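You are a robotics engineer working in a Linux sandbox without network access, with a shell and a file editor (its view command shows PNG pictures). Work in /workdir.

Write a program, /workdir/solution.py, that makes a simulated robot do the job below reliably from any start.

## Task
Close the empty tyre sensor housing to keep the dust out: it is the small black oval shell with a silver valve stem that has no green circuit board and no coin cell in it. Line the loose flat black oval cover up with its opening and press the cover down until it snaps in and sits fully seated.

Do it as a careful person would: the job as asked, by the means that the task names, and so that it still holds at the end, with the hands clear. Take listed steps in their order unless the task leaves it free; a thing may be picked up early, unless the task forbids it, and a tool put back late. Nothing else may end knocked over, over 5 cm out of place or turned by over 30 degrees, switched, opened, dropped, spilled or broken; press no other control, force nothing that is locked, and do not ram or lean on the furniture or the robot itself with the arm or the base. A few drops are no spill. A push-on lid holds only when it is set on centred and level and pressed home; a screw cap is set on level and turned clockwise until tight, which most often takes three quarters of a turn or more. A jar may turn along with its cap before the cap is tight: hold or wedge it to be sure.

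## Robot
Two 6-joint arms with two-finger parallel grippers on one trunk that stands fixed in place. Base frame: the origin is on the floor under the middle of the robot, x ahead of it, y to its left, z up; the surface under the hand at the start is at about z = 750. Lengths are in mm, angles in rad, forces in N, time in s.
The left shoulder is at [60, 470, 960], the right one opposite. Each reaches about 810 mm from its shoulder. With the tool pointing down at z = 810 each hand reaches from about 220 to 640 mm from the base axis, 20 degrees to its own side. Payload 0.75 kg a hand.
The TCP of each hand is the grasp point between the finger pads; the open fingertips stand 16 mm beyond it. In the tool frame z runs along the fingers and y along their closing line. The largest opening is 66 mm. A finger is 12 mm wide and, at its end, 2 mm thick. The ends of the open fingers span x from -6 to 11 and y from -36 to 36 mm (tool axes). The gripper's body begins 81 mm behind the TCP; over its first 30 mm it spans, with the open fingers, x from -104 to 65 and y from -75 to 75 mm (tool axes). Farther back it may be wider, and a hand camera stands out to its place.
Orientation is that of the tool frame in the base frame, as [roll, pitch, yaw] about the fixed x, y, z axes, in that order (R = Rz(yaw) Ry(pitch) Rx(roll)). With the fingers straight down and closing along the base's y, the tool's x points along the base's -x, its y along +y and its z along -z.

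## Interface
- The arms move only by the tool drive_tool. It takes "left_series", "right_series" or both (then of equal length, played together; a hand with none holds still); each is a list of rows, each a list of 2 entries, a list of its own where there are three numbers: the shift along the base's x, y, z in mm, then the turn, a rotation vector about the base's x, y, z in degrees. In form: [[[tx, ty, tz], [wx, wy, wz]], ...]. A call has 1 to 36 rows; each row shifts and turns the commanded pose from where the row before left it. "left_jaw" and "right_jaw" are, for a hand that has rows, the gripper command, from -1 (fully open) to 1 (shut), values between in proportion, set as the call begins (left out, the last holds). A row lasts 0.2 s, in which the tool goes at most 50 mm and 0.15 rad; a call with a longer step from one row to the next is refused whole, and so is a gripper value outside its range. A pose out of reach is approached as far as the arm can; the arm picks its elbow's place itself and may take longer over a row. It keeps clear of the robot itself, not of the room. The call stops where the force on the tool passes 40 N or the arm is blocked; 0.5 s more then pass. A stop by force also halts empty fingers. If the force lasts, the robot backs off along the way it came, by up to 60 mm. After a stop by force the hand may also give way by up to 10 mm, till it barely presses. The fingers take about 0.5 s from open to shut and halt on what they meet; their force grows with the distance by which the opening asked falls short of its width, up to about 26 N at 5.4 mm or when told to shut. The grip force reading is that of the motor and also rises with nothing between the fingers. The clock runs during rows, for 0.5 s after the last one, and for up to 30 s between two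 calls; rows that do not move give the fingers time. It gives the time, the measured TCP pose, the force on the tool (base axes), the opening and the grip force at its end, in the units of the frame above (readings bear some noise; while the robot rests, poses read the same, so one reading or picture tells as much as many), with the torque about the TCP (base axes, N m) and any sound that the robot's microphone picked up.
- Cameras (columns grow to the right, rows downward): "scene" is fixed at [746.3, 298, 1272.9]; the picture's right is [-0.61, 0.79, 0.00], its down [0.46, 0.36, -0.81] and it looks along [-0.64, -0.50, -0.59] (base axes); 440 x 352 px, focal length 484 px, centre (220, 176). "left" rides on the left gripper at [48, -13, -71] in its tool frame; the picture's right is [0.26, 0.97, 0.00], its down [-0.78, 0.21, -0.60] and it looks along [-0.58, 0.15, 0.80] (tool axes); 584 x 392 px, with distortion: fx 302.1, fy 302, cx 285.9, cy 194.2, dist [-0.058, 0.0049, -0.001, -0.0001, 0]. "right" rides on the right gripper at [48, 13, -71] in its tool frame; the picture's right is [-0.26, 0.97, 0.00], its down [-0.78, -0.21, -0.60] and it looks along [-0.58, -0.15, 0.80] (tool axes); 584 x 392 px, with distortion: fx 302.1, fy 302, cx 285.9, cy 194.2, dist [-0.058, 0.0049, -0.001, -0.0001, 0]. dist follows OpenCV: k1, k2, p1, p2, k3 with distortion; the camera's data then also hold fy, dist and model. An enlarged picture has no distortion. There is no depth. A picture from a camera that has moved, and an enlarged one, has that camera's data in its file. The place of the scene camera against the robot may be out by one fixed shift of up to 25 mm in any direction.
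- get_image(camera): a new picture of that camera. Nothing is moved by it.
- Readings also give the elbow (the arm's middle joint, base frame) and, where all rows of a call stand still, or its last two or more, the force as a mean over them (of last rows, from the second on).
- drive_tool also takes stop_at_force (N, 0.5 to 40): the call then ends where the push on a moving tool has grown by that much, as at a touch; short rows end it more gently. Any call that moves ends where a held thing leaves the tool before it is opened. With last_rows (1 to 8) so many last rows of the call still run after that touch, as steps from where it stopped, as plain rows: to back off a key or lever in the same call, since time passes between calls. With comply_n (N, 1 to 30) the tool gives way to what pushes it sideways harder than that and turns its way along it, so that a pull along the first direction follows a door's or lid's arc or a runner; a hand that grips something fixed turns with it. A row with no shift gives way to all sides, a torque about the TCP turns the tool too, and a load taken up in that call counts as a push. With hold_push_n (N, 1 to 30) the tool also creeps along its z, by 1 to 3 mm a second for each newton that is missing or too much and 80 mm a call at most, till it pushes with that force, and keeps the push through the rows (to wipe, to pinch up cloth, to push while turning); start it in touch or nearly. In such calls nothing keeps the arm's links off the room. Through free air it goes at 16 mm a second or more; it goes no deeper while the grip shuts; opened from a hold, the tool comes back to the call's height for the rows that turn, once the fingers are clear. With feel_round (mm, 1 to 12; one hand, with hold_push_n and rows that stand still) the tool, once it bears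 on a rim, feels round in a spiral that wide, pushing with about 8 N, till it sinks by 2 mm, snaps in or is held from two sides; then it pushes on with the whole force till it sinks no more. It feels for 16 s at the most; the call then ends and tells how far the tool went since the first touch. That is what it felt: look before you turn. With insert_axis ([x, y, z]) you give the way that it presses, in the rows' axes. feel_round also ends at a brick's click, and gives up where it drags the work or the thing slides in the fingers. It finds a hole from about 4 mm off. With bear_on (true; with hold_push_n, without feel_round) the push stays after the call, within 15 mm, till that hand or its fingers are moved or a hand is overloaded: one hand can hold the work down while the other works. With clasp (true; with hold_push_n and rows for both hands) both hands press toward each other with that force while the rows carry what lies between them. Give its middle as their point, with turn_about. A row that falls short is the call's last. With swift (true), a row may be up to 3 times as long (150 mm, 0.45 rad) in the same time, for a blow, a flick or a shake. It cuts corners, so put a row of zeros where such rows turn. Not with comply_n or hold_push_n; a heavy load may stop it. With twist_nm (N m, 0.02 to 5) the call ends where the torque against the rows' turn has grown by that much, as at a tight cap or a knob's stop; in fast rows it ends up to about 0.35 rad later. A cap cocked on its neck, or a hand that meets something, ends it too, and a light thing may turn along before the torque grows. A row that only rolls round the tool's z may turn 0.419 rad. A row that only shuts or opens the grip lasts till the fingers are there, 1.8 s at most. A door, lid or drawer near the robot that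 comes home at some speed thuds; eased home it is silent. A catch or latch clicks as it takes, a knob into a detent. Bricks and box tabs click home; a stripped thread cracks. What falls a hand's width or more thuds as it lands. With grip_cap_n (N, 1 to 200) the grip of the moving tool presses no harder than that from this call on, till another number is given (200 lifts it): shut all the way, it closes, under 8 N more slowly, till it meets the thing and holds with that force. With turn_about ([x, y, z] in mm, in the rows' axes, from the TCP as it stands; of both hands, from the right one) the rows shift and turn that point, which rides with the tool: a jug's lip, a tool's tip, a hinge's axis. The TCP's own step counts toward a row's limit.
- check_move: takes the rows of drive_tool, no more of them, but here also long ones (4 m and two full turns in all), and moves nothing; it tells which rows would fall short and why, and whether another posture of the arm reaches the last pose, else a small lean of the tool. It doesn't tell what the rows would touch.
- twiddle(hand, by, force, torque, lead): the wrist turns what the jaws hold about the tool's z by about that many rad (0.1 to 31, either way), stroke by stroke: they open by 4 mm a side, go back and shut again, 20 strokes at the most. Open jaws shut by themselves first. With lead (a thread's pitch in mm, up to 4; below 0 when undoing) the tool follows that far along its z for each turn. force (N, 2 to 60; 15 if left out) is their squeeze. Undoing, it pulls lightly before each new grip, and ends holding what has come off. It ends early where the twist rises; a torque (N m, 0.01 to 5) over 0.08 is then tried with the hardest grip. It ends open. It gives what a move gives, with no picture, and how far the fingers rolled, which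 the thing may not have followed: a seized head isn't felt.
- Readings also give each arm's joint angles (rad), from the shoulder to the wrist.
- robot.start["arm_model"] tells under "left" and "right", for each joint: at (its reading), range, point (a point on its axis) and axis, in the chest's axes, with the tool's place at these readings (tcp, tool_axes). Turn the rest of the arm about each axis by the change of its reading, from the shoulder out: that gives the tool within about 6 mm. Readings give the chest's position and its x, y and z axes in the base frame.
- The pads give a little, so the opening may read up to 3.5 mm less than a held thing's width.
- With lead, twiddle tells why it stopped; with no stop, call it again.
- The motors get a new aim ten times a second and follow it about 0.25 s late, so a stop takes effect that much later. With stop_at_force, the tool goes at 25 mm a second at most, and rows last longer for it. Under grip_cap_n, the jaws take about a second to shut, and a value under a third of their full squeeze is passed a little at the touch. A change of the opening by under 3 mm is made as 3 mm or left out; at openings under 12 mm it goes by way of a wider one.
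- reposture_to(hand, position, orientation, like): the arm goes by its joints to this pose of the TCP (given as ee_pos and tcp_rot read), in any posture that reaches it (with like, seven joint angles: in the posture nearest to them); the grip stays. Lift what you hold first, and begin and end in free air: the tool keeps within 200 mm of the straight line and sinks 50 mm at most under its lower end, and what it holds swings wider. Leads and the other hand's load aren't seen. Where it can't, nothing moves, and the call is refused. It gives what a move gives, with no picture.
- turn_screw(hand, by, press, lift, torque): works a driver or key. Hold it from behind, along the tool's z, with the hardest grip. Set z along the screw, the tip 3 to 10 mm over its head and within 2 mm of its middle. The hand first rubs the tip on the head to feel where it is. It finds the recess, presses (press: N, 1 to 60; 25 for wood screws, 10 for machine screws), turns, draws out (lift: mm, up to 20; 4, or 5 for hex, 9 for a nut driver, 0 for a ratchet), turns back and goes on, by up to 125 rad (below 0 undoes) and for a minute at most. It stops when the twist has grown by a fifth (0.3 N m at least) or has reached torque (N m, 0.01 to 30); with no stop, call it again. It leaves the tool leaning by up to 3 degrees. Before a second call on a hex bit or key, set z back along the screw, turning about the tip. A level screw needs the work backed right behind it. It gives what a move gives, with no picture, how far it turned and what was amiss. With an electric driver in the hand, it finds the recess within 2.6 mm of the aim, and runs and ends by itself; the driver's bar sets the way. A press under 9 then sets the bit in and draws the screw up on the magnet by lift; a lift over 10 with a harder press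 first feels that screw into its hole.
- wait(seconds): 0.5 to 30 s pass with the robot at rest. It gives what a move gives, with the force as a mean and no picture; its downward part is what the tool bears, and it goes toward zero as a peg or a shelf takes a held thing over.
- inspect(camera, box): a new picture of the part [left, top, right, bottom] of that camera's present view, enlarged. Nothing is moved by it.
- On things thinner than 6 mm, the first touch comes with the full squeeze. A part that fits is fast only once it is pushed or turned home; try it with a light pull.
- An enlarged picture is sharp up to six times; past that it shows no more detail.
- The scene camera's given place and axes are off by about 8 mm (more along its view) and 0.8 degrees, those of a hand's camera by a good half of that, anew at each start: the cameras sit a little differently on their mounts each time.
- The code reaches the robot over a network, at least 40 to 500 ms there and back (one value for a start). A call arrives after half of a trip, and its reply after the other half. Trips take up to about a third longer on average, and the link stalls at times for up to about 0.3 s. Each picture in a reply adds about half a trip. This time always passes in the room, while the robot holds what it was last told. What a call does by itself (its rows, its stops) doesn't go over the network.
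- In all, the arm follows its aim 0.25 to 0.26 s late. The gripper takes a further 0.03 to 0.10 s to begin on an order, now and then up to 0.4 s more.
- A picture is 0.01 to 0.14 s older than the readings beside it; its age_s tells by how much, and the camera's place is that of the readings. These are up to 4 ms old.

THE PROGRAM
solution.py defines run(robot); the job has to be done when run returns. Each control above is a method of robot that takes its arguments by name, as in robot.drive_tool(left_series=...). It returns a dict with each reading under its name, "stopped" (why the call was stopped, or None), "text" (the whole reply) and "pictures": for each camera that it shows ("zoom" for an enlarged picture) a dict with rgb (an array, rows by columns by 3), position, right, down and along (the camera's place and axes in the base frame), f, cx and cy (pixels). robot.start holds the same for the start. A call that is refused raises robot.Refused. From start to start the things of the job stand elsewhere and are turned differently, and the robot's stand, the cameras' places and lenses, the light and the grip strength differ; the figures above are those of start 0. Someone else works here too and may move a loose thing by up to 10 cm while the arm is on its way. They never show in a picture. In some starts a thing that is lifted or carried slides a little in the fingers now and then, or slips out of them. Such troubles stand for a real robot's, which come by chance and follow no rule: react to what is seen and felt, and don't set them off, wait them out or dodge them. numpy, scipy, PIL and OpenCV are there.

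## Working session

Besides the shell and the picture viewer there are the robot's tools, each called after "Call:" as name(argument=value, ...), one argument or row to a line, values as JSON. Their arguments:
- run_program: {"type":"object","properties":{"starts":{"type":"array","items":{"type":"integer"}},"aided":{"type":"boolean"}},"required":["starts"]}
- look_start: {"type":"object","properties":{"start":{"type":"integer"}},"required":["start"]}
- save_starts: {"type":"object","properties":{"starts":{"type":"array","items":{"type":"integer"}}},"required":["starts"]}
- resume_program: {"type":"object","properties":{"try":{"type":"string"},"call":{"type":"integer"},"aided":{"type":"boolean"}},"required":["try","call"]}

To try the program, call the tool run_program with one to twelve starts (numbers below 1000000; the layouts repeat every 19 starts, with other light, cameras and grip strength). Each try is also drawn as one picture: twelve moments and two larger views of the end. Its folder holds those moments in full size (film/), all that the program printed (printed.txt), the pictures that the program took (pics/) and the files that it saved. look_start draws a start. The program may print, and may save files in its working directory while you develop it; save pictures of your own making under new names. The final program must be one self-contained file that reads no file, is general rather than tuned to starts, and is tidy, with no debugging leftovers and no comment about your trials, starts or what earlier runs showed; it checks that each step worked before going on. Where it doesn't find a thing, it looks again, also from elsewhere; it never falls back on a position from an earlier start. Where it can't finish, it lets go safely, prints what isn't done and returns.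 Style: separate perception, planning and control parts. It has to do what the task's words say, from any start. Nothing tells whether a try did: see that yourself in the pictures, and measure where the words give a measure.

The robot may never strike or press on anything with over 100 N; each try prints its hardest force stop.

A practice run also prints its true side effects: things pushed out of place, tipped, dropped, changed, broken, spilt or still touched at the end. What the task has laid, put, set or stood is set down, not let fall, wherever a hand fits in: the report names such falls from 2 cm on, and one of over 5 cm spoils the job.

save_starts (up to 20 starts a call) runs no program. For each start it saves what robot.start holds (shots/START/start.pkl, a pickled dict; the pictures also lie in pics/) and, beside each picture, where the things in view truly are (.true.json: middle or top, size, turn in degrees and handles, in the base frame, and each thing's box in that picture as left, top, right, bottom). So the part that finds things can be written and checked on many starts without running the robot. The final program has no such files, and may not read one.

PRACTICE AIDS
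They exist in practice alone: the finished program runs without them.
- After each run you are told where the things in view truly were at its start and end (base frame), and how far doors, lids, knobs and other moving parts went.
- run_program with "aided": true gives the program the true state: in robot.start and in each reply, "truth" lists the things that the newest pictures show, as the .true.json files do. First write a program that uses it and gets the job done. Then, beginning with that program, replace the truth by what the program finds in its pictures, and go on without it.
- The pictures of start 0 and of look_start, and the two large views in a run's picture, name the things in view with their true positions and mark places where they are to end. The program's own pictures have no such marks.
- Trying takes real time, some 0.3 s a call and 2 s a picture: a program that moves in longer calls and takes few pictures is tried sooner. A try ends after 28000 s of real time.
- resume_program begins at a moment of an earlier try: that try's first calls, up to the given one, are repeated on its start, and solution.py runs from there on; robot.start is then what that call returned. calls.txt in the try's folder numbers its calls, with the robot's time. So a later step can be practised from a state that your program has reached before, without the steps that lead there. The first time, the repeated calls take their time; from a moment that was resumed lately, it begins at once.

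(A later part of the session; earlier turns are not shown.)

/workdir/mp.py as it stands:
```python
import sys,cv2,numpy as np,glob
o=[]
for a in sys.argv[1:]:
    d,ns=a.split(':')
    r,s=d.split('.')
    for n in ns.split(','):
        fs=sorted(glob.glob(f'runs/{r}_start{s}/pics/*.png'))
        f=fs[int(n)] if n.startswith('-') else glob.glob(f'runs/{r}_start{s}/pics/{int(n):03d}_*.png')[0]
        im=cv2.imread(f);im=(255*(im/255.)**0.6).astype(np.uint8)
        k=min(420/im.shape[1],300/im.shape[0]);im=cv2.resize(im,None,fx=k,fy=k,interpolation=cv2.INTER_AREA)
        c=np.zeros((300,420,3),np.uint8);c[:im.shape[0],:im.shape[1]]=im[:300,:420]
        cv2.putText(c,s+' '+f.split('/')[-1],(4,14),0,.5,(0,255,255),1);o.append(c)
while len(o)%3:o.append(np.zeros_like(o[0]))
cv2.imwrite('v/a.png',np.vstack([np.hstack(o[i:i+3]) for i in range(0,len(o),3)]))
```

View /workdir/v/a.png

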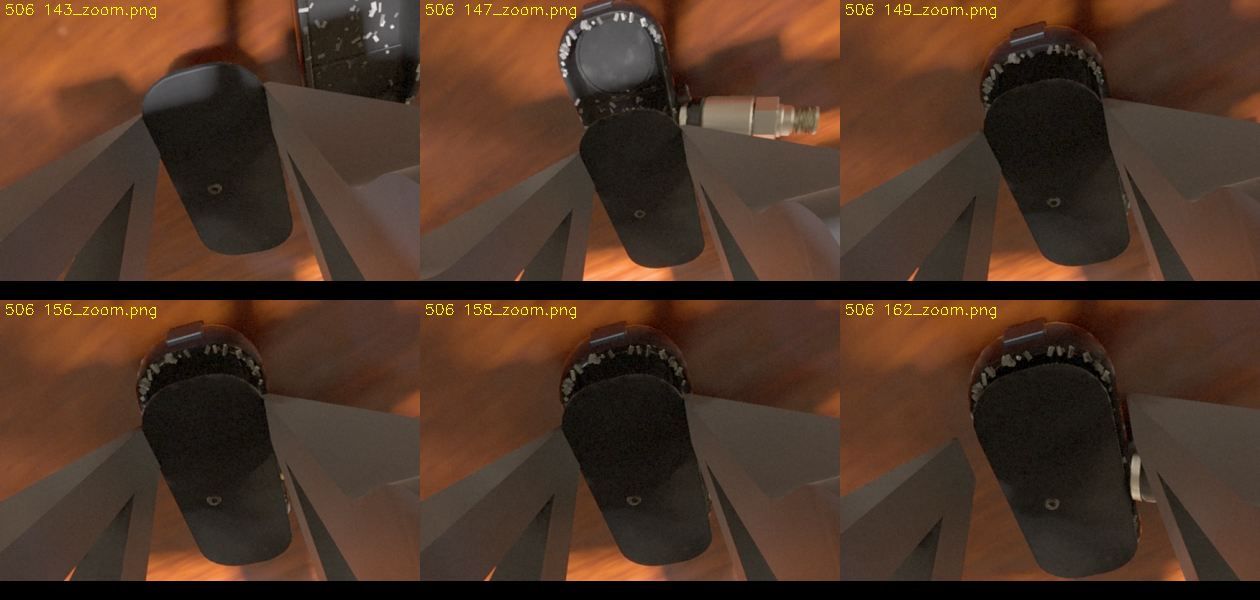

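Call:
run_program(
  starts=[515,600,601,602,603,604,605,606,607,608,609,610],
)

```text
start 515: the program ran to its end; ended at 134 s after 113 calls; force stops 0; side effects: none; picture: runs/075_start515/film.png
truly, at the start (base frame, mm): empty sensor housing middle [418.0, -16.0, 763.0], turned -87.0 degrees; spares box lid middle [620.0, 176.0, 898.0], turned to -0.0 degrees (shut 0.0, open 150.0); valve nut middle [431.0, -19.0, 764.0], turned to 0.0 degrees (shut 0.0, open 720.0); nail brush middle [490.0, 430.0, 767.0], turned -115.0 degrees; spares box middle [622.0, 185.0, 825.0], turned -21.0 degrees; sensor cover middle [400.0, 100.0, 751.0], turned -90.0 degrees; old coin cell middle [600.0, -156.0, 753.0], turned -77.0 degrees; sensor board middle [606.0, -180.0, 753.0], turned -77.0 degrees; thread spool middle [664.0, 168.0, 774.0], turned -90.0 degrees; zip bag flap middle [626.0, -56.0, 752.0], turned to -0.0 degrees (shut 0.0, open 120.0); zip bag middle [637.0, -70.0, 753.0], turned -90.0 degrees; new coin cell middle [649.0, -84.0, 753.0], turned 28.0 degrees; zip bag flap middle [666.0, -157.0, 752.0], turned to -0.0 degrees (shut 0.0, open 120.0); sponge middle [565.0, 570.0, 766.0]; new coin cell middle [684.0, -137.0, 755.0], turned -65.0 degrees
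truly, at the end (base frame, mm): empty sensor housing middle [418.0, -15.0, 763.0], turned -87.0 degrees; nail brush middle [490.0, 430.0, 767.0], turned -115.0 degrees; bare sensor board middle [522.0, -547.0, 753.0], turned -95.0 degrees; sponge middle [565.0, 570.0, 766.0]; tester button middle [550.0, -593.0, 774.0], slid to -0.0 (shut 0.0, open 2.0); spares box lid middle [620.0, 176.0, 898.0], turned to -0.0 degrees (shut 0.0, open 150.0); marker pen middle [490.0, 680.0, 759.0], turned -15.0 degrees; sensor cover middle [399.0, -16.0, 761.0], turned -88.0 degrees; spares box middle [622.0, 185.0, 825.0], turned -21.0 degrees; valve nut middle [431.0, -18.0, 764.0], turned to 0.0 degrees (shut 0.0, open 720.0)
truly, parts that move: spares box lid turns from 0 (shut) to 150 (open) degrees: -0 at the start, -0 to -0 on the way, -0 at the end; valve nut turns from 0 (shut) to 720 (open) degrees: 0 at the start, 0 to 0 on the way, 0 at the end; zip bag flap turns from 0 (shut) to 120 (open) degrees: -0 at the start, -0 to -0 on the way, -0 at the end; zip bag flap turns from 0 (shut) to 120 (open) degrees: -0 at the start, -0 to -0 on the way, -0 at the end; lamp switch slides from 0 (shut) to 12 (open) mm: 12 at the start, 12 to 12 on the way, 12 at the end; tester button slides from 0 (shut) to 2 (open) mm: -0 at the start, -0 to -0 on the way, -0 at the end; zip bag flap turns from 0 (shut) to 120 (open) degrees: -0 at the start, -0 to -0 on the way, -0 at the end; valve nut turns from 0 (shut) to 720 (open) degrees: 0 at the start, 0 to 0 on the way, 0 at the end

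start 600: the program ran to its end; ended at 193 s after 154 calls; force stops 0; side effects: none; picture: runs/075_start600/film.png
truly, at the start (base frame, mm): empty sensor housing middle [523.0, -104.0, 763.0], turned 123.0 degrees; valve nut middle [510.0, -108.0, 764.0], turned to 0.0 degrees (shut 0.0, open 720.0); spares box lid middle [620.0, 176.0, 898.0], turned to -0.0 degrees (shut 0.0, open 150.0); sensor cover middle [400.0, 100.0, 751.0], turned -90.0 degrees; spares box middle [622.0, 184.0, 825.0], turned -21.0 degrees; old coin cell middle [600.0, -156.0, 753.0], turned -77.0 degrees; sensor board middle [606.0, -181.0, 753.0], turned -77.0 degrees; nail brush middle [490.0, 430.0, 767.0], turned -115.0 degrees; zip bag flap middle [626.0, -56.0, 752.0], turned to -0.0 degrees (shut 0.0, open 120.0); zip bag middle [637.0, -70.0, 753.0], turned -90.0 degrees; new coin cell middle [649.0, -85.0, 753.0], turned 28.0 degrees; zip bag flap middle [666.0, -157.0, 752.0], turned to -0.0 degrees (shut 0.0, open 120.0); thread spool middle [664.0, 168.0, 774.0], turned -90.0 degrees; zip bag middle [675.0, -171.0, 753.0], turned -90.0 degrees; new coin cell middle [684.0, -137.0, 755.0], turned -66.0 degrees; new coin cell middle [688.0, -184.0, 753.0], turned -132.0 degrees
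truly, at the end (base frame, mm): empty sensor housing middle [530.0, -90.0, 763.0], turned 124.0 degrees; nail brush middle [490.0, 430.0, 767.0], turned -115.0 degrees; bare sensor board middle [522.0, -547.0, 753.0], turned -95.0 degrees; tester button middle [550.0, -593.0, 774.0], slid to -0.0 (shut 0.0, open 2.0); sponge middle [565.0, 570.0, 766.0]; spares box lid middle [620.0, 176.0, 898.0], turned to -0.0 degrees (shut 0.0, open 150.0); valve nut middle [518.0, -94.0, 764.0], turned to 0.0 degrees (shut 0.0, open 720.0); marker pen middle [490.0, 680.0, 759.0], turned -15.0 degrees; spares box middle [622.0, 184.0, 825.0], turned -21.0 degrees
truly, parts that move: valve nut turns from 0 (shut) to 720 (open) degrees: 0 at the start, 0 to 0 on the way, 0 at the end; spares box lid turns from 0 (shut) to 150 (open) degrees: -0 at the start, -0 to -0 on the way, -0 at the end; zip bag flap turns from 0 (shut) to 120 (open) degrees: -0 at the start, -0 to -0 on the way, -0 at the end; zip bag flap turns from 0 (shut) to 120 (open) degrees: -0 at the start, -0 to -0 on the way, -0 at the end; zip bag flap turns from 0 (shut) to 120 (open) degrees: -0 at the start, -0 to -0 on the way, -0 at the end; lamp switch slides from 0 (shut) to 12 (open) mm: 12 at the start, 12 to 12 on the way, 12 at the end; tester button slides from 0 (shut) to 2 (open) mm: -0 at the start, -0 to -0 on the way, -0 at the end; zip bag flap turns from 0 (shut) to 120 (open) degrees: -0 at the start, -0 to -0 on the way, -0 at the end

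start 601: the program ran to its end; ended at 208 s after 157 calls; force stops 0; side effects: none; picture: runs/075_start601/film.png
truly, at the start (base frame, mm): empty sensor housing middle [462.0, 0.0, 763.0], turned -20.0 degrees; sensor cover middle [450.0, 100.0, 751.0], turned -90.0 degrees; valve nut middle [469.0, 11.0, 764.0], turned to 0.0 degrees (shut 0.0, open 720.0); spares box lid middle [670.0, 176.0, 898.0], turned to -0.0 degrees (shut 0.0, open 150.0); spares box middle [672.0, 184.0, 825.0], turned -21.0 degrees; nail brush middle [540.0, 430.0, 767.0], turned -115.0 degrees; zip bag flap middle [676.0, -56.0, 752.0], turned to -0.0 degrees (shut 0.0, open 120.0)
truly, at the end (base frame, mm): empty sensor housing middle [466.0, -1.0, 763.0], turned -20.0 degrees; nail brush middle [540.0, 430.0, 767.0], turned -115.0 degrees; bare sensor board middle [572.0, -547.0, 753.0], turned -95.0 degrees; tester button middle [600.0, -593.0, 774.0], slid to -0.0 (shut 0.0, open 2.0)
truly, parts that move: valve nut turns from 0 (shut) to 720 (open) degrees: 0 at the start, 0 to 0 on the way, 0 at the end; spares box lid turns from 0 (shut) to 150 (open) degrees: -0 at the start, -0 to -0 on the way, -0 at the end; zip bag flap turns from 0 (shut) to 120 (open) degrees: -0 at the start, -0 to -0 on the way, -0 at the end; lamp switch slides from 0 (shut) to 12 (open) mm: 12 at the start, 12 to 12 on the way, 12 at the end; tester button slides from 0 (shut) to 2 (open) mm: -0 at the start, -0 to -0 on the way, -0 at the end; zip bag flap turns from 0 (shut) to 120 (open) degrees: -0 at the start, -0 to -0 on the way, -0 at the end; zip bag flap turns from 0 (shut) to 120 (open) degrees: -0 at the start, -0 to -0 on the way, -0 at the end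; zip bag flap turns from 0 (shut) to 120 (open) degrees: -0 at the start, -0 to -0 on the way, -0 at the end

start 602: the program ran to its end; ended at 361 s after 328 calls; force stops 1, the hardest at 40 N; side effects: none; picture: runs/075_start602/film.png
truly, at the start (base frame, mm): empty sensor housing middle [458.0, 34.0, 763.0], turned 42.0 degrees; sensor cover middle [400.0, 150.0, 751.0], turned -90.0 degrees; spares box lid middle [620.0, 226.0, 898.0], turned to -0.0 degrees (shut 0.0, open 150.0); spares box middle [622.0, 234.0, 825.0], turned -21.0 degrees; valve nut middle [452.0, 46.0, 764.0], turned to 0.0 degrees (shut 0.0, open 720.0); nail brush middle [490.0, 480.0, 767.0], turned -115.0 degrees; zip bag flap middle [626.0, -6.0, 752.0], turned to -0.0 degrees (shut 0.0, open 120.0); old coin cell middle [696.0, 37.0, 755.0], turned -83.0 degrees; old coin cell middle [600.0, -106.0, 753.0], turned -77.0 degrees; zip bag middle [637.0, -20.0, 753.0], turned -90.0 degrees; sensor board middle [606.0, -131.0, 753.0], turned -77.0 degrees; new coin cell middle [649.0, -35.0, 753.0], turned 28.0 degrees; open tyre sensor middle [716.0, 26.0, 763.0], turned -83.0 degrees; sponge middle [565.0, 620.0, 766.0]; sensor board middle [699.0, 12.0, 755.0], turned -83.0 degrees
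truly, at the end (base frame, mm): empty sensor housing middle [459.0, 42.0, 763.0], turned 39.0 degrees; bare sensor board middle [522.0, -497.0, 753.0], turned -95.0 degrees; tester button middle [550.0, -543.0, 774.0], slid to -0.0 (shut 0.0, open 2.0); new coin cell middle [511.0, -602.0, 753.0], turned -50.0 degrees; spares box lid middle [620.0, 226.0, 898.0], turned to -0.0 degrees (shut 0.0, open 150.0); spares box middle [622.0, 234.0, 825.0], turned -21.0 degrees; cell tester middle [600.0, -535.0, 764.0], turned -90.0 degrees; valve nut middle [453.0, 54.0, 764.0], turned to 0.0 degrees (shut 0.0, open 720.0); reader switch middle [559.0, -630.0, 777.0], slid to 0.0 (shut 0.0, open 12.0); sponge middle [565.0, 620.0, 766.0]
truly, parts that move: spares box lid turns from 0 (shut) to 150 (open) degrees: -0 at the start, -0 to -0 on the way, -0 at the end; valve nut turns from 0 (shut) to 720 (open) degrees: 0 at the start, 0 to 0 on the way, 0 at the end; zip bag flap turns from 0 (shut) to 120 (open) degrees: -0 at the start, -0 to -0 on the way, -0 at the end; lamp switch slides from 0 (shut) to 12 (open) mm: 12 at the start, 12 to 12 on the way, 12 at the end; tester button slides from 0 (shut) to 2 (open) mm: -0 at the start, -0 to -0 on the way, -0 at the end; reader switch slides from 0 (shut) to 12 (open) mm: 0 at the start, 0 to 0 on the way, 0 at the end; valve nut turns from 0 (shut) to 720 (open) degrees: 0 at the start, 0 to 0 on the way, 0 at the end; zip bag flap turns from 0 (shut) to 120 (open) degrees: -0 at the start, -0 to -0 on the way, -0 at the end
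Setback: the housing is not where it was.
Setback: the cover lies askew on the housing.
Setback: the left arm stopped in row 1 (left hand): the force on the tool passed its limit at 40 N (the readings are from after the stop); the commanded pose is now the measured one.

start 603: the program ran to its end; ended at 153 s after 117 calls; force stops 0; side effects: none; picture: runs/075_start603/film.png
truly, at the start (base frame, mm): empty sensor housing middle [423.0, -122.0, 763.0], turned -167.0 degrees; spares box lid middle [620.0, 176.0, 898.0], turned to -0.0 degrees (shut 0.0, open 150.0); sensor cover middle [400.0, 100.0, 751.0], turned -90.0 degrees; valve nut middle [423.0, -135.0, 764.0], turned to 0.0 degrees (shut 0.0, open 720.0); spares box middle [622.0, 184.0, 825.0], turned -21.0 degrees; nail brush middle [490.0, 430.0, 767.0], turned -115.0 degrees; thread spool middle [664.0, 168.0, 774.0], turned -90.0 degrees; old coin cell middle [600.0, -156.0, 753.0], turned -77.0 degrees; sensor board middle [606.0, -181.0, 753.0], turned -77.0 degrees; zip bag flap middle [626.0, -56.0, 752.0], turned to -0.0 degrees (shut 0.0, open 120.0); zip bag middle [637.0, -70.0, 753.0], turned -90.0 degrees; new coin cell middle [649.0, -85.0, 753.0], turned 28.0 degrees; old coin cell middle [696.0, -13.0, 755.0], turned -83.0 degrees
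truly, at the end (base frame, mm): empty sensor housing middle [424.0, -121.0, 763.0], turned -167.0 degrees; nail brush middle [490.0, 430.0, 767.0], turned -115.0 degrees; valve nut middle [424.0, -134.0, 764.0], turned to 0.0 degrees (shut 0.0, open 720.0); sensor cover middle [420.0, -102.0, 761.0], turned -168.0 degrees; bare sensor board middle [522.0, -547.0, 753.0], turned -95.0 degrees; tester button middle [550.0, -593.0, 774.0], slid to -0.0 (shut 0.0, open 2.0); sponge middle [565.0, 570.0, 766.0]; spares box lid middle [620.0, 176.0, 898.0], turned to -0.0 degrees (shut 0.0, open 150.0); marker pen middle [490.0, 680.0, 759.0], turned -15.0 degrees; spares box middle [622.0, 184.0, 825.0], turned -21.0 degrees
truly, parts that move: spares box lid turns from 0 (shut) to 150 (open) degrees: -0 at the start, -0 to -0 on the way, -0 at the end; valve nut turns from 0 (shut) to 720 (open) degrees: 0 at the start, 0 to 0 on the way, 0 at the end; zip bag flap turns from 0 (shut) to 120 (open) degrees: -0 at the start, -0 to -0 on the way, -0 at the end; lamp switch slides from 0 (shut) to 12 (open) mm: 12 at the start, 12 to 12 on the way, 12 at the end; tester button slides from 0 (shut) to 2 (open) mm: -0 at the start, -0 to -0 on the way, -0 at the end; zip bag flap turns from 0 (shut) to 120 (open) degrees: -0 at the start, -0 to -0 on the way, -0 at the end; zip bag flap turns from 0 (shut) to 120 (open) degrees: -0 at the start, -0 to -0 on the way, -0 at the end; zip bag flap turns from 0 (shut) to 120 (open) degrees: -0 at the start, -0 to -0 on the way, -0 at the end

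start 604: the program ran to its end; ended at 128 s after 109 calls; force stops 0; side effects: none; picture: runs/075_start604/film.png
truly, at the start (base frame, mm): empty sensor housing middle [512.0, -93.0, 763.0], turned -15.0 degrees; sensor cover middle [400.0, 100.0, 751.0], turned -90.0 degrees; spares box lid middle [620.0, 176.0, 898.0], turned to -0.0 degrees (shut 0.0, open 150.0); spares box middle [622.0, 184.0, 825.0], turned -21.0 degrees; valve nut middle [518.0, -81.0, 764.0], turned to 0.0 degrees (shut 0.0, open 720.0); old coin cell middle [600.0, -156.0, 753.0], turned -77.0 degrees; sensor board middle [606.0, -181.0, 753.0], turned -77.0 degrees; zip bag flap middle [626.0, -56.0, 752.0], turned to -0.0 degrees (shut 0.0, open 120.0); zip bag middle [637.0, -70.0, 753.0], turned -90.0 degrees; new coin cell middle [649.0, -85.0, 753.0], turned 28.0 degrees; zip bag flap middle [666.0, -157.0, 752.0], turned to -0.0 degrees (shut 0.0, open 120.0); old coin cell middle [696.0, -13.0, 755.0], turned -83.0 degrees; new coin cell middle [684.0, -137.0, 755.0], turned -66.0 degrees; zip bag middle [675.0, -171.0, 753.0], turned -90.0 degrees; open tyre sensor middle [716.0, -24.0, 763.0], turned -83.0 degrees; sensor board middle [699.0, -38.0, 755.0], turned -83.0 degrees
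truly, at the end (base frame, mm): empty sensor housing middle [515.0, -90.0, 763.0], turned -15.0 degrees; nail brush middle [490.0, 430.0, 767.0], turned -115.0 degrees; bare sensor board middle [522.0, -547.0, 753.0], turned -95.0 degrees; tester button middle [550.0, -593.0, 774.0], slid to -0.0 (shut 0.0, open 2.0); sponge middle [565.0, 570.0, 766.0]; sensor cover middle [510.0, -109.0, 761.0], turned 165.0 degrees; spares box lid middle [620.0, 176.0, 898.0], turned to -0.0 degrees (shut 0.0, open 150.0); marker pen middle [490.0, 680.0, 759.0], turned -15.0 degrees; spares box middle [622.0, 184.0, 825.0], turned -21.0 degrees; valve nut middle [521.0, -79.0, 764.0], turned to 0.0 degrees (shut 0.0, open 720.0)
truly, parts that move: spares box lid turns from 0 (shut) to 150 (open) degrees: -0 at the start, -0 to -0 on the way, -0 at the end; valve nut turns from 0 (shut) to 720 (open) degrees: 0 at the start, 0 to 0 on the way, 0 at the end; zip bag flap turns from 0 (shut) to 120 (open) degrees: -0 at the start, -0 to -0 on the way, -0 at the end; zip bag flap turns from 0 (shut) to 120 (open) degrees: -0 at the start, -0 to -0 on the way, -0 at the end; lamp switch slides from 0 (shut) to 12 (open) mm: 12 at the start, 12 to 12 on the way, 12 at the end; tester button slides from 0 (shut) to 2 (open) mm: -0 at the start, -0 to -0 on the way, -0 at the end; zip bag flap turns from 0 (shut) to 120 (open) degrees: -0 at the start, -0 to -0 on the way, -0 at the end; zip bag flap turns from 0 (shut) to 120 (open) degrees: -0 at the start, -0 to -0 on the way, -0 at the end

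start 605: the program ran to its end; ended at 119 s after 106 calls; force stops 0; side effects: none; picture: runs/075_start605/film.png
truly, at the start (base frame, mm): empty sensor housing middle [370.0, -152.0, 763.0], turned -121.0 degrees; valve nut middle [380.0, -162.0, 764.0], turned to 0.0 degrees (shut 0.0, open 720.0); sensor cover middle [400.0, 50.0, 751.0], turned -90.0 degrees; spares box lid middle [620.0, 126.0, 898.0], turned to -0.0 degrees (shut 0.0, open 150.0); sensor board middle [606.0, -231.0, 753.0], turned -77.0 degrees; old coin cell middle [600.0, -206.0, 753.0], turned -77.0 degrees; spares box middle [622.0, 134.0, 825.0], turned -21.0 degrees; zip bag flap middle [666.0, -207.0, 752.0], turned to -0.0 degrees (shut 0.0, open 120.0); new coin cell middle [649.0, -135.0, 753.0], turned 28.0 degrees; zip bag middle [675.0, -221.0, 753.0], turned -90.0 degrees; new coin cell middle [688.0, -234.0, 753.0], turned -132.0 degrees; new coin cell middle [684.0, -187.0, 755.0], turned -66.0 degrees; zip bag middle [699.0, -173.0, 755.0], turned -90.0 degrees; zip bag flap middle [710.0, -161.0, 755.0], turned to -0.0 degrees (shut 0.0, open 120.0); thread spool middle [664.0, 118.0, 774.0], turned -90.0 degrees; nail brush middle [490.0, 380.0, 767.0], turned -115.0 degrees
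truly, at the end (base frame, mm): empty sensor housing middle [371.0, -151.0, 763.0], turned -121.0 degrees; nail brush middle [490.0, 380.0, 767.0], turned -115.0 degrees; valve nut middle [380.0, -161.0, 764.0], turned to 0.0 degrees (shut 0.0, open 720.0); sensor cover middle [354.0, -141.0, 761.0], turned -121.0 degrees; sponge middle [565.0, 520.0, 766.0]; marker pen middle [490.0, 630.0, 759.0], turned -15.0 degrees; bare sensor board middle [522.0, -597.0, 753.0], turned -95.0 degrees; sensor board middle [606.0, -231.0, 753.0], turned -77.0 degrees
truly, parts that move: valve nut turns from 0 (shut) to 720 (open) degrees: 0 at the start, 0 to 0 on the way, 0 at the end; spares box lid turns from 0 (shut) to 150 (open) degrees: -0 at the start, -0 to -0 on the way, -0 at the end; zip bag flap turns from 0 (shut) to 120 (open) degrees: -0 at the start, -0 to -0 on the way, -0 at the end; zip bag flap turns from 0 (shut) to 120 (open) degrees: -0 at the start, -0 to -0 on the way, -0 at the end; lamp switch slides from 0 (shut) to 12 (open) mm: 12 at the start, 12 to 12 on the way, 12 at the end; valve nut turns from 0 (shut) to 720 (open) degrees: 0 at the start, 0 to 0 on the way, 0 at the end; zip bag flap turns from 0 (shut) to 120 (open) degrees: -0 at the start, -0 to -0 on the way, -0 at the end; valve nut turns from 0 (shut) to 720 (open) degrees: 0 at the start, 0 to 0 on the way, 0 at the end

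start 606: the program ran to its end; ended at 293 s after 183 calls; force stops 0; side effects: none; picture: runs/075_start606/film.png
truly, at the start (base frame, mm): empty sensor housing middle [452.0, -104.0, 763.0], turned 148.0 degrees; valve nut middle [442.0, -114.0, 764.0], turned to 0.0 degrees (shut 0.0, open 720.0); sensor cover middle [450.0, 100.0, 751.0], turned -90.0 degrees; spares box lid middle [670.0, 176.0, 898.0], turned to -0.0 degrees (shut 0.0, open 150.0); spares box middle [672.0, 184.0, 825.0], turned -21.0 degrees; old coin cell middle [650.0, -156.0, 753.0], turned -77.0 degrees; sensor board middle [656.0, -181.0, 753.0], turned -77.0 degrees; zip bag flap middle [676.0, -56.0, 752.0], turned to -0.0 degrees (shut 0.0, open 120.0); zip bag middle [687.0, -70.0, 753.0], turned -90.0 degrees; new coin cell middle [699.0, -85.0, 753.0], turned 28.0 degrees; zip bag flap middle [716.0, -157.0, 752.0], turned to -0.0 degrees (shut 0.0, open 120.0); zip bag middle [725.0, -171.0, 753.0], turned -90.0 degrees; new coin cell middle [734.0, -137.0, 755.0], turned -66.0 degrees; new coin cell middle [738.0, -184.0, 753.0], turned -132.0 degrees; zip bag middle [749.0, -123.0, 755.0], turned -90.0 degrees
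truly, at the end (base frame, mm): empty sensor housing middle [452.0, -105.0, 763.0], turned 149.0 degrees; lamp switch middle [333.0, 586.0, 786.0], slid to 12.0 (shut 0.0, open 12.0); valve nut middle [443.0, -114.0, 764.0], turned to 0.0 degrees (shut 0.0, open 720.0); sensor cover middle [462.0, -89.0, 761.0], turned 148.0 degrees; bare sensor board middle [572.0, -547.0, 753.0], turned -95.0 degrees; tester button middle [600.0, -593.0, 774.0], slid to -0.0 (shut 0.0, open 2.0)
truly, parts that move: valve nut turns from 0 (shut) to 720 (open) degrees: 0 at the start, 0 to 0 on the way, 0 at the end; spares box lid turns from 0 (shut) to 150 (open) degrees: -0 at the start, -0 to -0 on the way, -0 at the end; zip bag flap turns from 0 (shut) to 120 (open) degrees: -0 at the start, -0 to -0 on the way, -0 at the end; zip bag flap turns from 0 (shut) to 120 (open) degrees: -0 at the start, -0 to -0 on the way, -0 at the end; lamp switch slides from 0 (shut) to 12 (open) mm: 12 at the start, 12 to 12 on the way, 12 at the end; tester button slides from 0 (shut) to 2 (open) mm: -0 at the start, -0 to -0 on the way, -0 at the end; valve nut turns from 0 (shut) to 720 (open) degrees: 0 at the start, 0 to 0 on the way, 0 at the end; zip bag flap turns from 0 (shut) to 120 (open) degrees: -0 at the start, -0 to -0 on the way, -0 at the end
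Setback: the right arm stopped in row 1 (right hand): the held thing left the tool; the commanded pose is now the measured one.

start 607: the program ran to its end; ended at 163 s after 111 calls; force stops 0; side effects: none; picture: runs/075_start607/film.png
truly, at the start (base frame, mm): empty sensor housing middle [397.0, -160.0, 763.0], turned -141.0 degrees; valve nut middle [403.0, -172.0, 764.0], turned to 0.0 degrees (shut 0.0, open 720.0); sensor cover middle [400.0, 100.0, 751.0], turned -90.0 degrees; spares box lid middle [620.0, 176.0, 898.0], turned to -0.0 degrees (shut 0.0, open 150.0); old coin cell middle [600.0, -156.0, 753.0], turned -77.0 degrees; sensor board middle [606.0, -181.0, 753.0], turned -77.0 degrees; spares box middle [622.0, 184.0, 825.0], turned -21.0 degrees; zip bag flap middle [626.0, -56.0, 752.0], turned to -0.0 degrees (shut 0.0, open 120.0); zip bag middle [637.0, -70.0, 753.0], turned -90.0 degrees; zip bag flap middle [666.0, -157.0, 752.0], turned to -0.0 degrees (shut 0.0, open 120.0); new coin cell middle [649.0, -85.0, 753.0], turned 28.0 degrees; zip bag middle [675.0, -171.0, 753.0], turned -90.0 degrees; new coin cell middle [684.0, -137.0, 755.0], turned -66.0 degrees; new coin cell middle [688.0, -184.0, 753.0], turned -132.0 degrees; zip bag middle [699.0, -123.0, 755.0], turned -90.0 degrees; thread spool middle [664.0, 168.0, 774.0], turned -90.0 degrees
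truly, at the end (base frame, mm): empty sensor housing middle [398.0, -159.0, 763.0], turned -141.0 degrees; lamp switch middle [283.0, 586.0, 786.0], slid to 12.0 (shut 0.0, open 12.0); nail brush middle [490.0, 430.0, 767.0], turned -115.0 degrees; valve nut middle [403.0, -171.0, 764.0], turned to 0.0 degrees (shut 0.0, open 720.0); sensor cover middle [386.0, -144.0, 761.0], turned -141.0 degrees; bare sensor board middle [522.0, -547.0, 753.0], turned -95.0 degrees; tester button middle [550.0, -593.0, 774.0], slid to -0.0 (shut 0.0, open 2.0); sponge middle [565.0, 570.0, 766.0]; spares box lid middle [620.0, 176.0, 898.0], turned to -0.0 degrees (shut 0.0, open 150.0); marker pen middle [490.0, 680.0, 759.0], turned -15.0 degrees; spares box middle [622.0, 184.0, 825.0], turned -21.0 degrees; cell tester middle [600.0, -585.0, 764.0], turned -90.0 degrees
truly, parts that move: valve nut turns from 0 (shut) to 720 (open) degrees: 0 at the start, 0 to 0 on the way, 0 at the end; spares box lid turns from 0 (shut) to 150 (open) degrees: -0 at the start, -0 to -0 on the way, -0 at the end; zip bag flap turns from 0 (shut) to 120 (open) degrees: -0 at the start, -0 to -0 on the way, -0 at the end; zip bag flap turns from 0 (shut) to 120 (open) degrees: -0 at the start, -0 to -0 on the way, -0 at the end; lamp switch slides from 0 (shut) to 12 (open) mm: 12 at the start, 12 to 12 on the way, 12 at the end; tester button slides from 0 (shut) to 2 (open) mm: -0 at the start, -0 to -0 on the way, -0 at the end; zip bag flap turns from 0 (shut) to 120 (open) degrees: -0 at the start, -0 to -0 on the way, -0 at the end; valve nut turns from 0 (shut) to 720 (open) degrees: 0 at the start, 0 to 0 on the way, 0 at the end

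start 608: the program ran to its end; ended at 125 s after 114 calls; force stops 0; side effects: none; picture: runs/075_start608/film.png
truly, at the start (base frame, mm): empty sensor housing middle [390.0, -135.0, 763.0], turned 67.0 degrees; valve nut middle [380.0, -127.0, 764.0], turned to 0.0 degrees (shut 0.0, open 720.0); sensor cover middle [450.0, 100.0, 751.0], turned -90.0 degrees; spares box lid middle [670.0, 176.0, 898.0], turned to -0.0 degrees (shut 0.0, open 150.0); old coin cell middle [650.0, -156.0, 753.0], turned -77.0 degrees; sensor board middle [656.0, -181.0, 753.0], turned -77.0 degrees; spares box middle [672.0, 184.0, 825.0], turned -21.0 degrees; zip bag flap middle [676.0, -56.0, 752.0], turned to -0.0 degrees (shut 0.0, open 120.0); zip bag middle [687.0, -70.0, 753.0], turned -90.0 degrees; new coin cell middle [699.0, -85.0, 753.0], turned 28.0 degrees; zip bag flap middle [716.0, -157.0, 752.0], turned to -0.0 degrees (shut 0.0, open 120.0); nail brush middle [540.0, 430.0, 767.0], turned -115.0 degrees; zip bag middle [725.0, -171.0, 753.0], turned -90.0 degrees
truly, at the end (base frame, mm): empty sensor housing middle [390.0, -135.0, 763.0], turned 67.0 degrees; valve nut middle [380.0, -127.0, 764.0], turned to 0.0 degrees (shut 0.0, open 720.0); sensor cover middle [408.0, -142.0, 761.0], turned -113.0 degrees; bare sensor board middle [572.0, -547.0, 753.0], turned -95.0 degrees; tester button middle [600.0, -593.0, 774.0], slid to -0.0 (shut 0.0, open 2.0)
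truly, parts that move: valve nut turns from 0 (shut) to 720 (open) degrees: 0 at the start, 0 to 0 on the way, 0 at the end; spares box lid turns from 0 (shut) to 150 (open) degrees: -0 at the start, -0 to -0 on the way, -0 at the end; zip bag flap turns from 0 (shut) to 120 (open) degrees: -0 at the start, -0 to -0 on the way, -0 at the end; zip bag flap turns from 0 (shut) to 120 (open) degrees: -0 at the start, -0 to -0 on the way, -0 at the end; lamp switch slides from 0 (shut) to 12 (open) mm: 12 at the start, 12 to 12 on the way, 12 at the end; tester button slides from 0 (shut) to 2 (open) mm: -0 at the start, -0 to -0 on the way, -0 at the end; zip bag flap turns from 0 (shut) to 120 (open) degrees: -0 at the start, -0 to -0 on the way, -0 at the end; valve nut turns from 0 (shut) to 720 (open) degrees: 0 at the start, 0 to 0 on the way, 0 at the end

start 609: the program ran to its end; ended at 141 s after 108 calls; force stops 0; side effects: none; picture: runs/075_start609/film.png
truly, at the start (base frame, mm): empty sensor housing middle [283.0, -98.0, 763.0], turned 52.0 degrees; sensor cover middle [400.0, 150.0, 751.0], turned -90.0 degrees; spares box lid middle [620.0, 226.0, 898.0], turned to -0.0 degrees (shut 0.0, open 150.0); valve nut middle [275.0, -88.0, 764.0], turned to 0.0 degrees (shut 0.0, open 720.0); spares box middle [622.0, 235.0, 825.0], turned -21.0 degrees; thread spool middle [664.0, 218.0, 774.0], turned -90.0 degrees; nail brush middle [490.0, 480.0, 767.0], turned -115.0 degrees; zip bag flap middle [626.0, -6.0, 752.0], turned to -0.0 degrees (shut 0.0, open 120.0); old coin cell middle [600.0, -106.0, 753.0], turned -77.0 degrees; sensor board middle [606.0, -130.0, 753.0], turned -77.0 degrees; zip bag middle [637.0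, -20.0, 753.0], turned -90.0 degrees; old coin cell middle [696.0, 37.0, 755.0], turned -83.0 degrees; new coin cell middle [649.0, -34.0, 753.0], turned 28.0 degrees; open tyre sensor middle [716.0, 27.0, 763.0], turned -83.0 degrees; sensor board middle [699.0, 12.0, 755.0], turned -83.0 degrees; zip bag flap middle [666.0, -107.0, 752.0], turned to -0.0 degrees (shut 0.0, open 120.0)
truly, at the end (base frame, mm): empty sensor housing middle [283.0, -97.0, 763.0], turned 52.0 degrees; lamp switch middle [283.0, 636.0, 786.0], slid to 12.0 (shut 0.0, open 12.0); nail brush middle [490.0, 480.0, 767.0], turned -115.0 degrees; sensor cover middle [299.0, -109.0, 761.0], turned -128.0 degrees; valve nut middle [275.0, -87.0, 764.0], turned to 0.0 degrees (shut 0.0, open 720.0); bare sensor board middle [522.0, -497.0, 753.0], turned -95.0 degrees; tester button middle [550.0, -543.0, 774.0], slid to -0.0 (shut 0.0, open 2.0); new coin cell middle [511.0, -602.0, 753.0], turned -50.0 degrees; spares box lid middle [620.0, 226.0, 898.0], turned to -0.0 degrees (shut 0.0, open 150.0); spares box middle [622.0, 235.0, 825.0], turned -21.0 degrees; cell tester middle [600.0, -535.0, 764.0], turned -90.0 degrees; reader switch middle [559.0, -630.0, 777.0], slid to 0.0 (shut 0.0, open 12.0); sponge middle [565.0, 620.0, 766.0]
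truly, parts that move: spares box lid turns from 0 (shut) to 150 (open) degrees: -0 at the start, -0 to -0 on the way, -0 at the end; valve nut turns from 0 (shut) to 720 (open) degrees: 0 at the start, 0 to 0 on the way, 0 at the end; zip bag flap turns from 0 (shut) to 120 (open) degrees: -0 at the start, -0 to -0 on the way, -0 at the end; zip bag flap turns from 0 (shut) to 120 (open) degrees: -0 at the start, -0 to -0 on the way, -0 at the end; lamp switch slides from 0 (shut) to 12 (open) mm: 12 at the start, 12 to 12 on the way, 12 at the end; tester button slides from 0 (shut) to 2 (open) mm: -0 at the start, -0 to -0 on the way, -0 at the end; reader switch slides from 0 (shut) to 12 (open) mm: 0 at the start, 0 to 0 on the way, 0 at the end; zip bag flap turns from 0 (shut) to 120 (open) degrees: -0 at the start, -0 to -0 on the way, -0 at the end

start 610: the program ran to its end; ended at 135 s after 113 calls; force stops 0; side effects: none; picture: runs/075_start610/film.png
truly, at the start (base frame, mm): empty sensor housing middle [418.0, -16.0, 763.0], turned -87.0 degrees; sensor cover middle [400.0, 100.0, 751.0], turned -90.0 degrees; spares box lid middle [620.0, 176.0, 898.0], turned to -0.0 degrees (shut 0.0, open 150.0); valve nut middle [431.0, -19.0, 764.0], turned to 0.0 degrees (shut 0.0, open 720.0); spares box middle [622.0, 184.0, 825.0], turned -21.0 degrees; nail brush middle [490.0, 430.0, 767.0], turned -115.0 degrees; old coin cell middle [600.0, -156.0, 753.0], turned -77.0 degrees; sensor board middle [606.0, -181.0, 753.0], turned -77.0 degrees; zip bag flap middle [626.0, -56.0, 752.0], turned to -0.0 degrees (shut 0.0, open 120.0); zip bag middle [637.0, -70.0, 753.0], turned -90.0 degrees; new coin cell middle [649.0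, -85.0, 753.0], turned 28.0 degrees; zip bag flap middle [666.0, -157.0, 752.0], turned to -0.0 degrees (shut 0.0, open 120.0); old coin cell middle [696.0, -13.0, 755.0], turned -83.0 degrees; new coin cell middle [684.0, -137.0, 755.0], turned -66.0 degrees; zip bag middle [675.0, -171.0, 753.0], turned -90.0 degrees; zip bag middle [699.0, -123.0, 755.0], turned -90.0 degrees
truly, at the end (base frame, mm): empty sensor housing middle [419.0, -15.0, 763.0], turned -87.0 degrees; nail brush middle [490.0, 430.0, 767.0], turned -115.0 degrees; bare sensor board middle [522.0, -547.0, 753.0], turned -95.0 degrees; tester button middle [550.0, -593.0, 774.0], slid to -0.0 (shut 0.0, open 2.0); sponge middle [565.0, 570.0, 766.0]; spares box lid middle [620.0, 176.0, 898.0], turned to -0.0 degrees (shut 0.0, open 150.0); marker pen middle [490.0, 680.0, 759.0], turned -15.0 degrees; sensor cover middle [400.0, -16.0, 761.0], turned -87.0 degrees; spares box middle [622.0, 184.0, 825.0], turned -21.0 degrees; valve nut middle [432.0, -18.0, 764.0], turned to 0.0 degrees (shut 0.0, open 720.0)
truly, parts that move: spares box lid turns from 0 (shut) to 150 (open) degrees: -0 at the start, -0 to -0 on the way, -0 at the end; valve nut turns from 0 (shut) to 720 (open) degrees: 0 at the start, 0 to 0 on the way, 0 at the end; zip bag flap turns from 0 (shut) to 120 (open) degrees: -0 at the start, -0 to -0 on the way, -0 at the end; zip bag flap turns from 0 (shut) to 120 (open) degrees: -0 at the start, -0 to -0 on the way, -0 at the end; lamp switch slides from 0 (shut) to 12 (open) mm: 12 at the start, 12 to 12 on the way, 12 at the end; tester button slides from 0 (shut) to 2 (open) mm: -0 at the start, -0 to -0 on the way, -0 at the end; zip bag flap turns from 0 (shut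) to 120 (open) degrees: -0 at the start, -0 to -0 on the way, -0 at the end; valve nut turns from 0 (shut) to 720 (open) degrees: 0 at the start, 0 to 0 on the way, 0 at the end
```

```bash
cd /workdir && cp solution.py old/final_075.py; python3 mp.py 075.600:-1 075.601:-1 075.602:-1; ls runs/075_start602/pics/*.png | xargs -n1 basename | tr '\n' ' ' | sed 's/.png//g'
```

```text
000_left 000_right 000_scene 003_left 007_right 009_left 010_zoom 011_zoom 015_zoom 017_zoom 023_right 024_zoom 025_zoom 030_zoom 035_zoom 037_zoom 039_zoom 049_zoom 052_zoom 061_zoom 065_zoom 067_zoom 068_zoom 070_zoom 072_zoom 082_zoom 085_zoom 094_left 095_zoom 096_zoom 097_zoom 098_zoom 099_zoom 103_right 104_zoom 105_zoom 106_zoom 107_zoom 108_zoom 110_right 111_zoom 112_zoom 113_zoom 114_zoom 115_zoom 119_left 120_zoom 121_zoom 122_zoom 123_zoom 126_left 127_zoom 128_zoom 129_zoom 130_zoom 131_zoom 135_right 136_zoom 137_zoom 138_zoom 139_zoom 140_zoom 142_right 143_zoom 147_left 148_zoom 150_left 151_zoom 152_zoom 153_zoom 157_right 158_zoom 159_zoom 160_zoom 161_zoom 162_zoom 165_zoom 168_zoom 170_zoom 172_zoom 245_left 246_zoom 247_zoom 249_zoom 250_zoom 251_zoom 254_right 255_zoom 256_zoom 259_zoom 262_zoom 264_zoom 266_zoom 270_zoom 273_zoom 285_zoom 289_zoom 291_zoom 292_zoom 294_zoom 296_zoom 304_zoom 306_zoom 310_zoom 326_zoom 328_zoom 346_zoom 348_zoom 365_zoom 
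```

View /workdir/v/a.png

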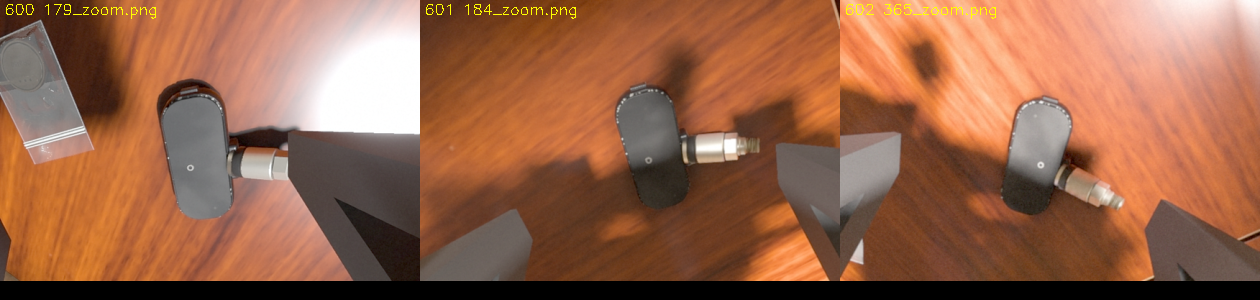

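View /workdir/runs/075_start602/film.png

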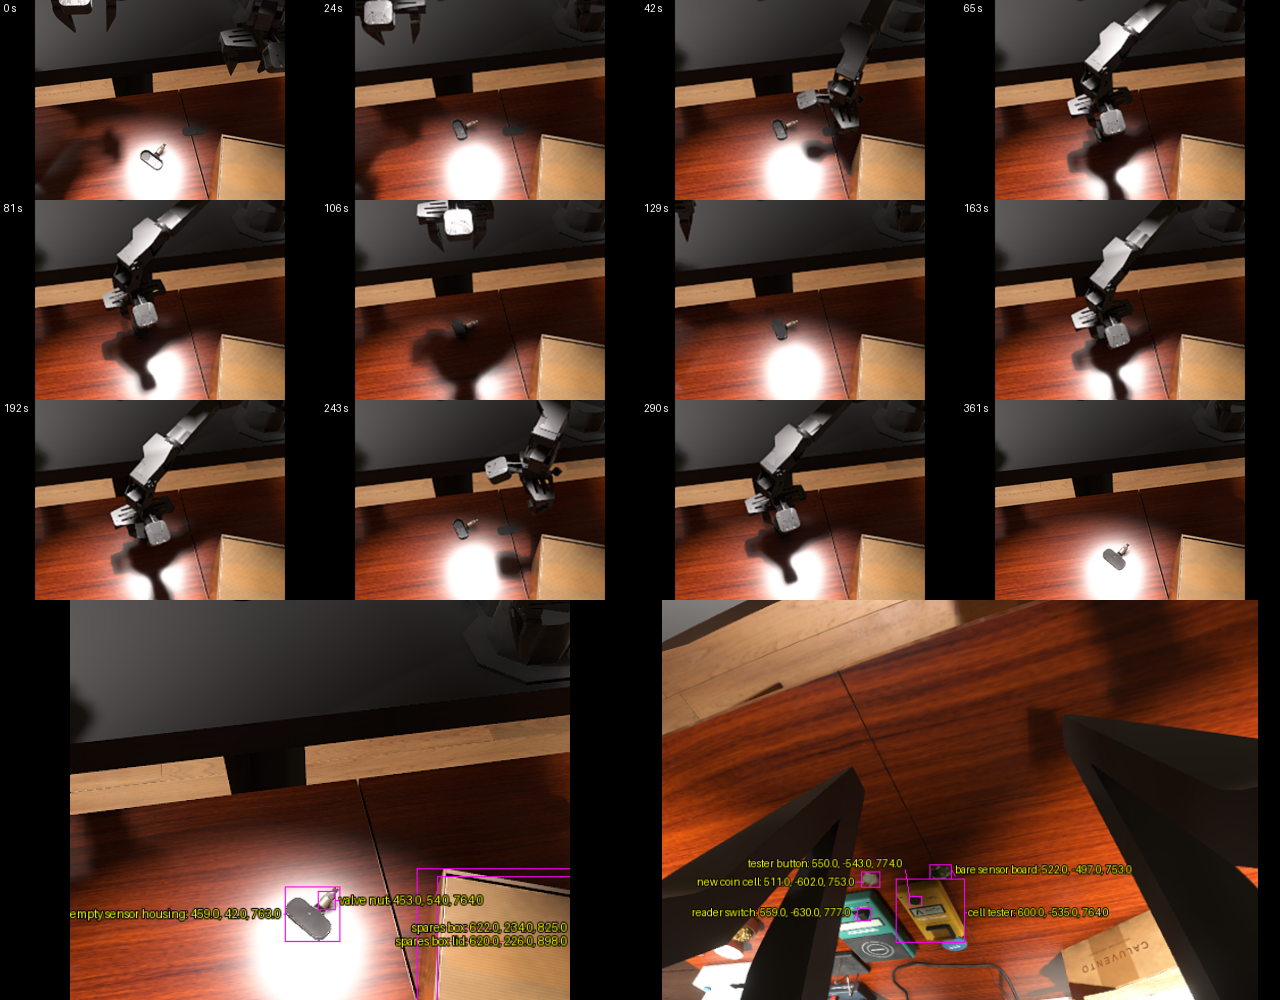

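```bash
cd /workdir && python3 mp.py 075.602:65,67,70,72,82,85,170,172,246; awk '$1>=148 && $1<=232' runs/075_start602/calls.txt | tr '\n' ';'; sed -n '/^class Hand/,$p' src/d_arm.py
```

```text
148 140.0 s inspect;149 142.0 s drive_tool;150 142.1 s inspect;151 144.0 s drive_tool;152 145.0 s drive_tool;153 146.2 s drive_tool;154 147.2 s drive_tool;155 149.8 s drive_tool;156 152.4 s drive_tool;157 154.1 s drive_tool;158 155.1 s drive_tool;159 155.9 s drive_tool;160 156.9 s drive_tool;161 158.2 s drive_tool;162 159.2 s drive_tool;163 160.5 s drive_tool;164 161.4 s drive_tool;165 162.8 s drive_tool;166 163.7 s drive_tool;167 165.2 s drive_tool;168 166.2 s drive_tool;169 167.6 s drive_tool;170 168.4 s reposture_to;171 169.4 s drive_tool;172 170.4 s drive_tool;173 171.6 s drive_tool;174 172.5 s drive_tool;175 173.7 s drive_tool;176 175.1 s drive_tool;177 176.3 s drive_tool;178 177.5 s drive_tool;179 178.8 s drive_tool;180 180.0 s drive_tool;181 181.2 s drive_tool;182 182.4 s drive_tool;183 183.6 s drive_tool;184 184.8 s drive_tool;185 186.0 s drive_tool;186 187.2 s drive_tool;187 188.3 s drive_tool;188 189.5 s drive_tool;189 190.7 s drive_tool;190 191.9 s drive_tool;191 193.1 s drive_tool;192 194.3 s drive_tool;193 195.5 s drive_tool;194 197.1 s drive_tool;195 198.1 s drive_tool;196 199.4 s drive_tool;197 200.4 s drive_tool;198 201.6 s drive_tool;199 202.4 s reposture_to;200 203.4 s drive_tool;201 204.4 s drive_tool;202 205.4 s drive_tool;203 207.0 s drive_tool;204 210.8 s drive_tool;205 212.0 s drive_tool;206 213.0 s drive_tool;207 215.6 s drive_tool;208 217.4 s drive_tool;209 218.4 s drive_tool;210 219.8 s drive_tool;211 220.6 s reposture_to;212 221.6 s drive_tool;213 223.0 s drive_tool;214 226.4 s drive_tool;215 226.5 s get_image;216 226.6 s inspect;217 226.9 s inspect;218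 227.2 s inspect;219 227.4 s inspect;220 227.7 s inspect;221 230.3 s drive_tool;222 232.7 s drive_tool;223 232.8 s get_image;224 232.9 s inspect;225 233.1 s inspect;226 235.7 s drive_tool;227 238.7 s drive_tool;228 238.8 s inspect;229 243.1 s drive_tool;230 243.1 s inspect;231 244.6 s drive_tool;232 244.7 s inspect;class Hand(Arm):
    """An arm together with its camera; `held` is the cover's pose between the fingertips while they hold it."""

    def __init__(self, robot, side):
        super().__init__(robot, side)
        self.start_picture = robot.start["pictures"][side]
        self.mount = inverse(self.tips) @ camera_pose(self.start_picture)
        self.held = None

    def pinch(self):
        """Shut the fingers, gently at first lest a flat thing tip up; gives how much wider than the cover it is."""
        for force in (7, 7, 10, 14):
            self.grip(0, force)
            if self.opening < COVER.outline[1] + 1:
                break
        if self.opening < HOUSING.outline[1] + 2:
            self.grip(0)
        return self.opening + PAD_GIVE - COVER.outline[1]

    def loosen(self):
        """Open just enough to come free; fingers that open wide inside the housing would take it along."""
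        self.grip(self.opening + 7, 7)

    def picture(self):
        return self.robot.get_image(camera=self.side)["pictures"][self.side]

    def view(self, picture):
        return View(picture, self.tips @ self.mount).without(self.tips, *finger_bodies(self.opening))

    def past_cover(self, view):
        """A view with the held cover, if any, masked out."""
        return view if self.held is None else view.without(self.tips @ self.held, hull_of(COVER, 0.3))

    def close_up(self, margin, *poses):
        """An enlarged view of the parts at these poses and of `margin` round them."""
        whole = View(self.start_picture, self.tips @ self.mount)
        outline = oval(*np.add(HOUSING.outline, [2 * margin, 2 * margin, margin]))
        pixels = np.vstack([whole.project(pose, outline) for pose in poses])
        box = np.r_[np.clip(pixels.min(axis=0), 0, whole.size - 30), np.clip(pixels.max(axis=0), 30, whole.size)]
        return self.view(self.robot.inspect(camera=self.side, box=[int(side) for side in box])["pictures"]["zoom"])
```

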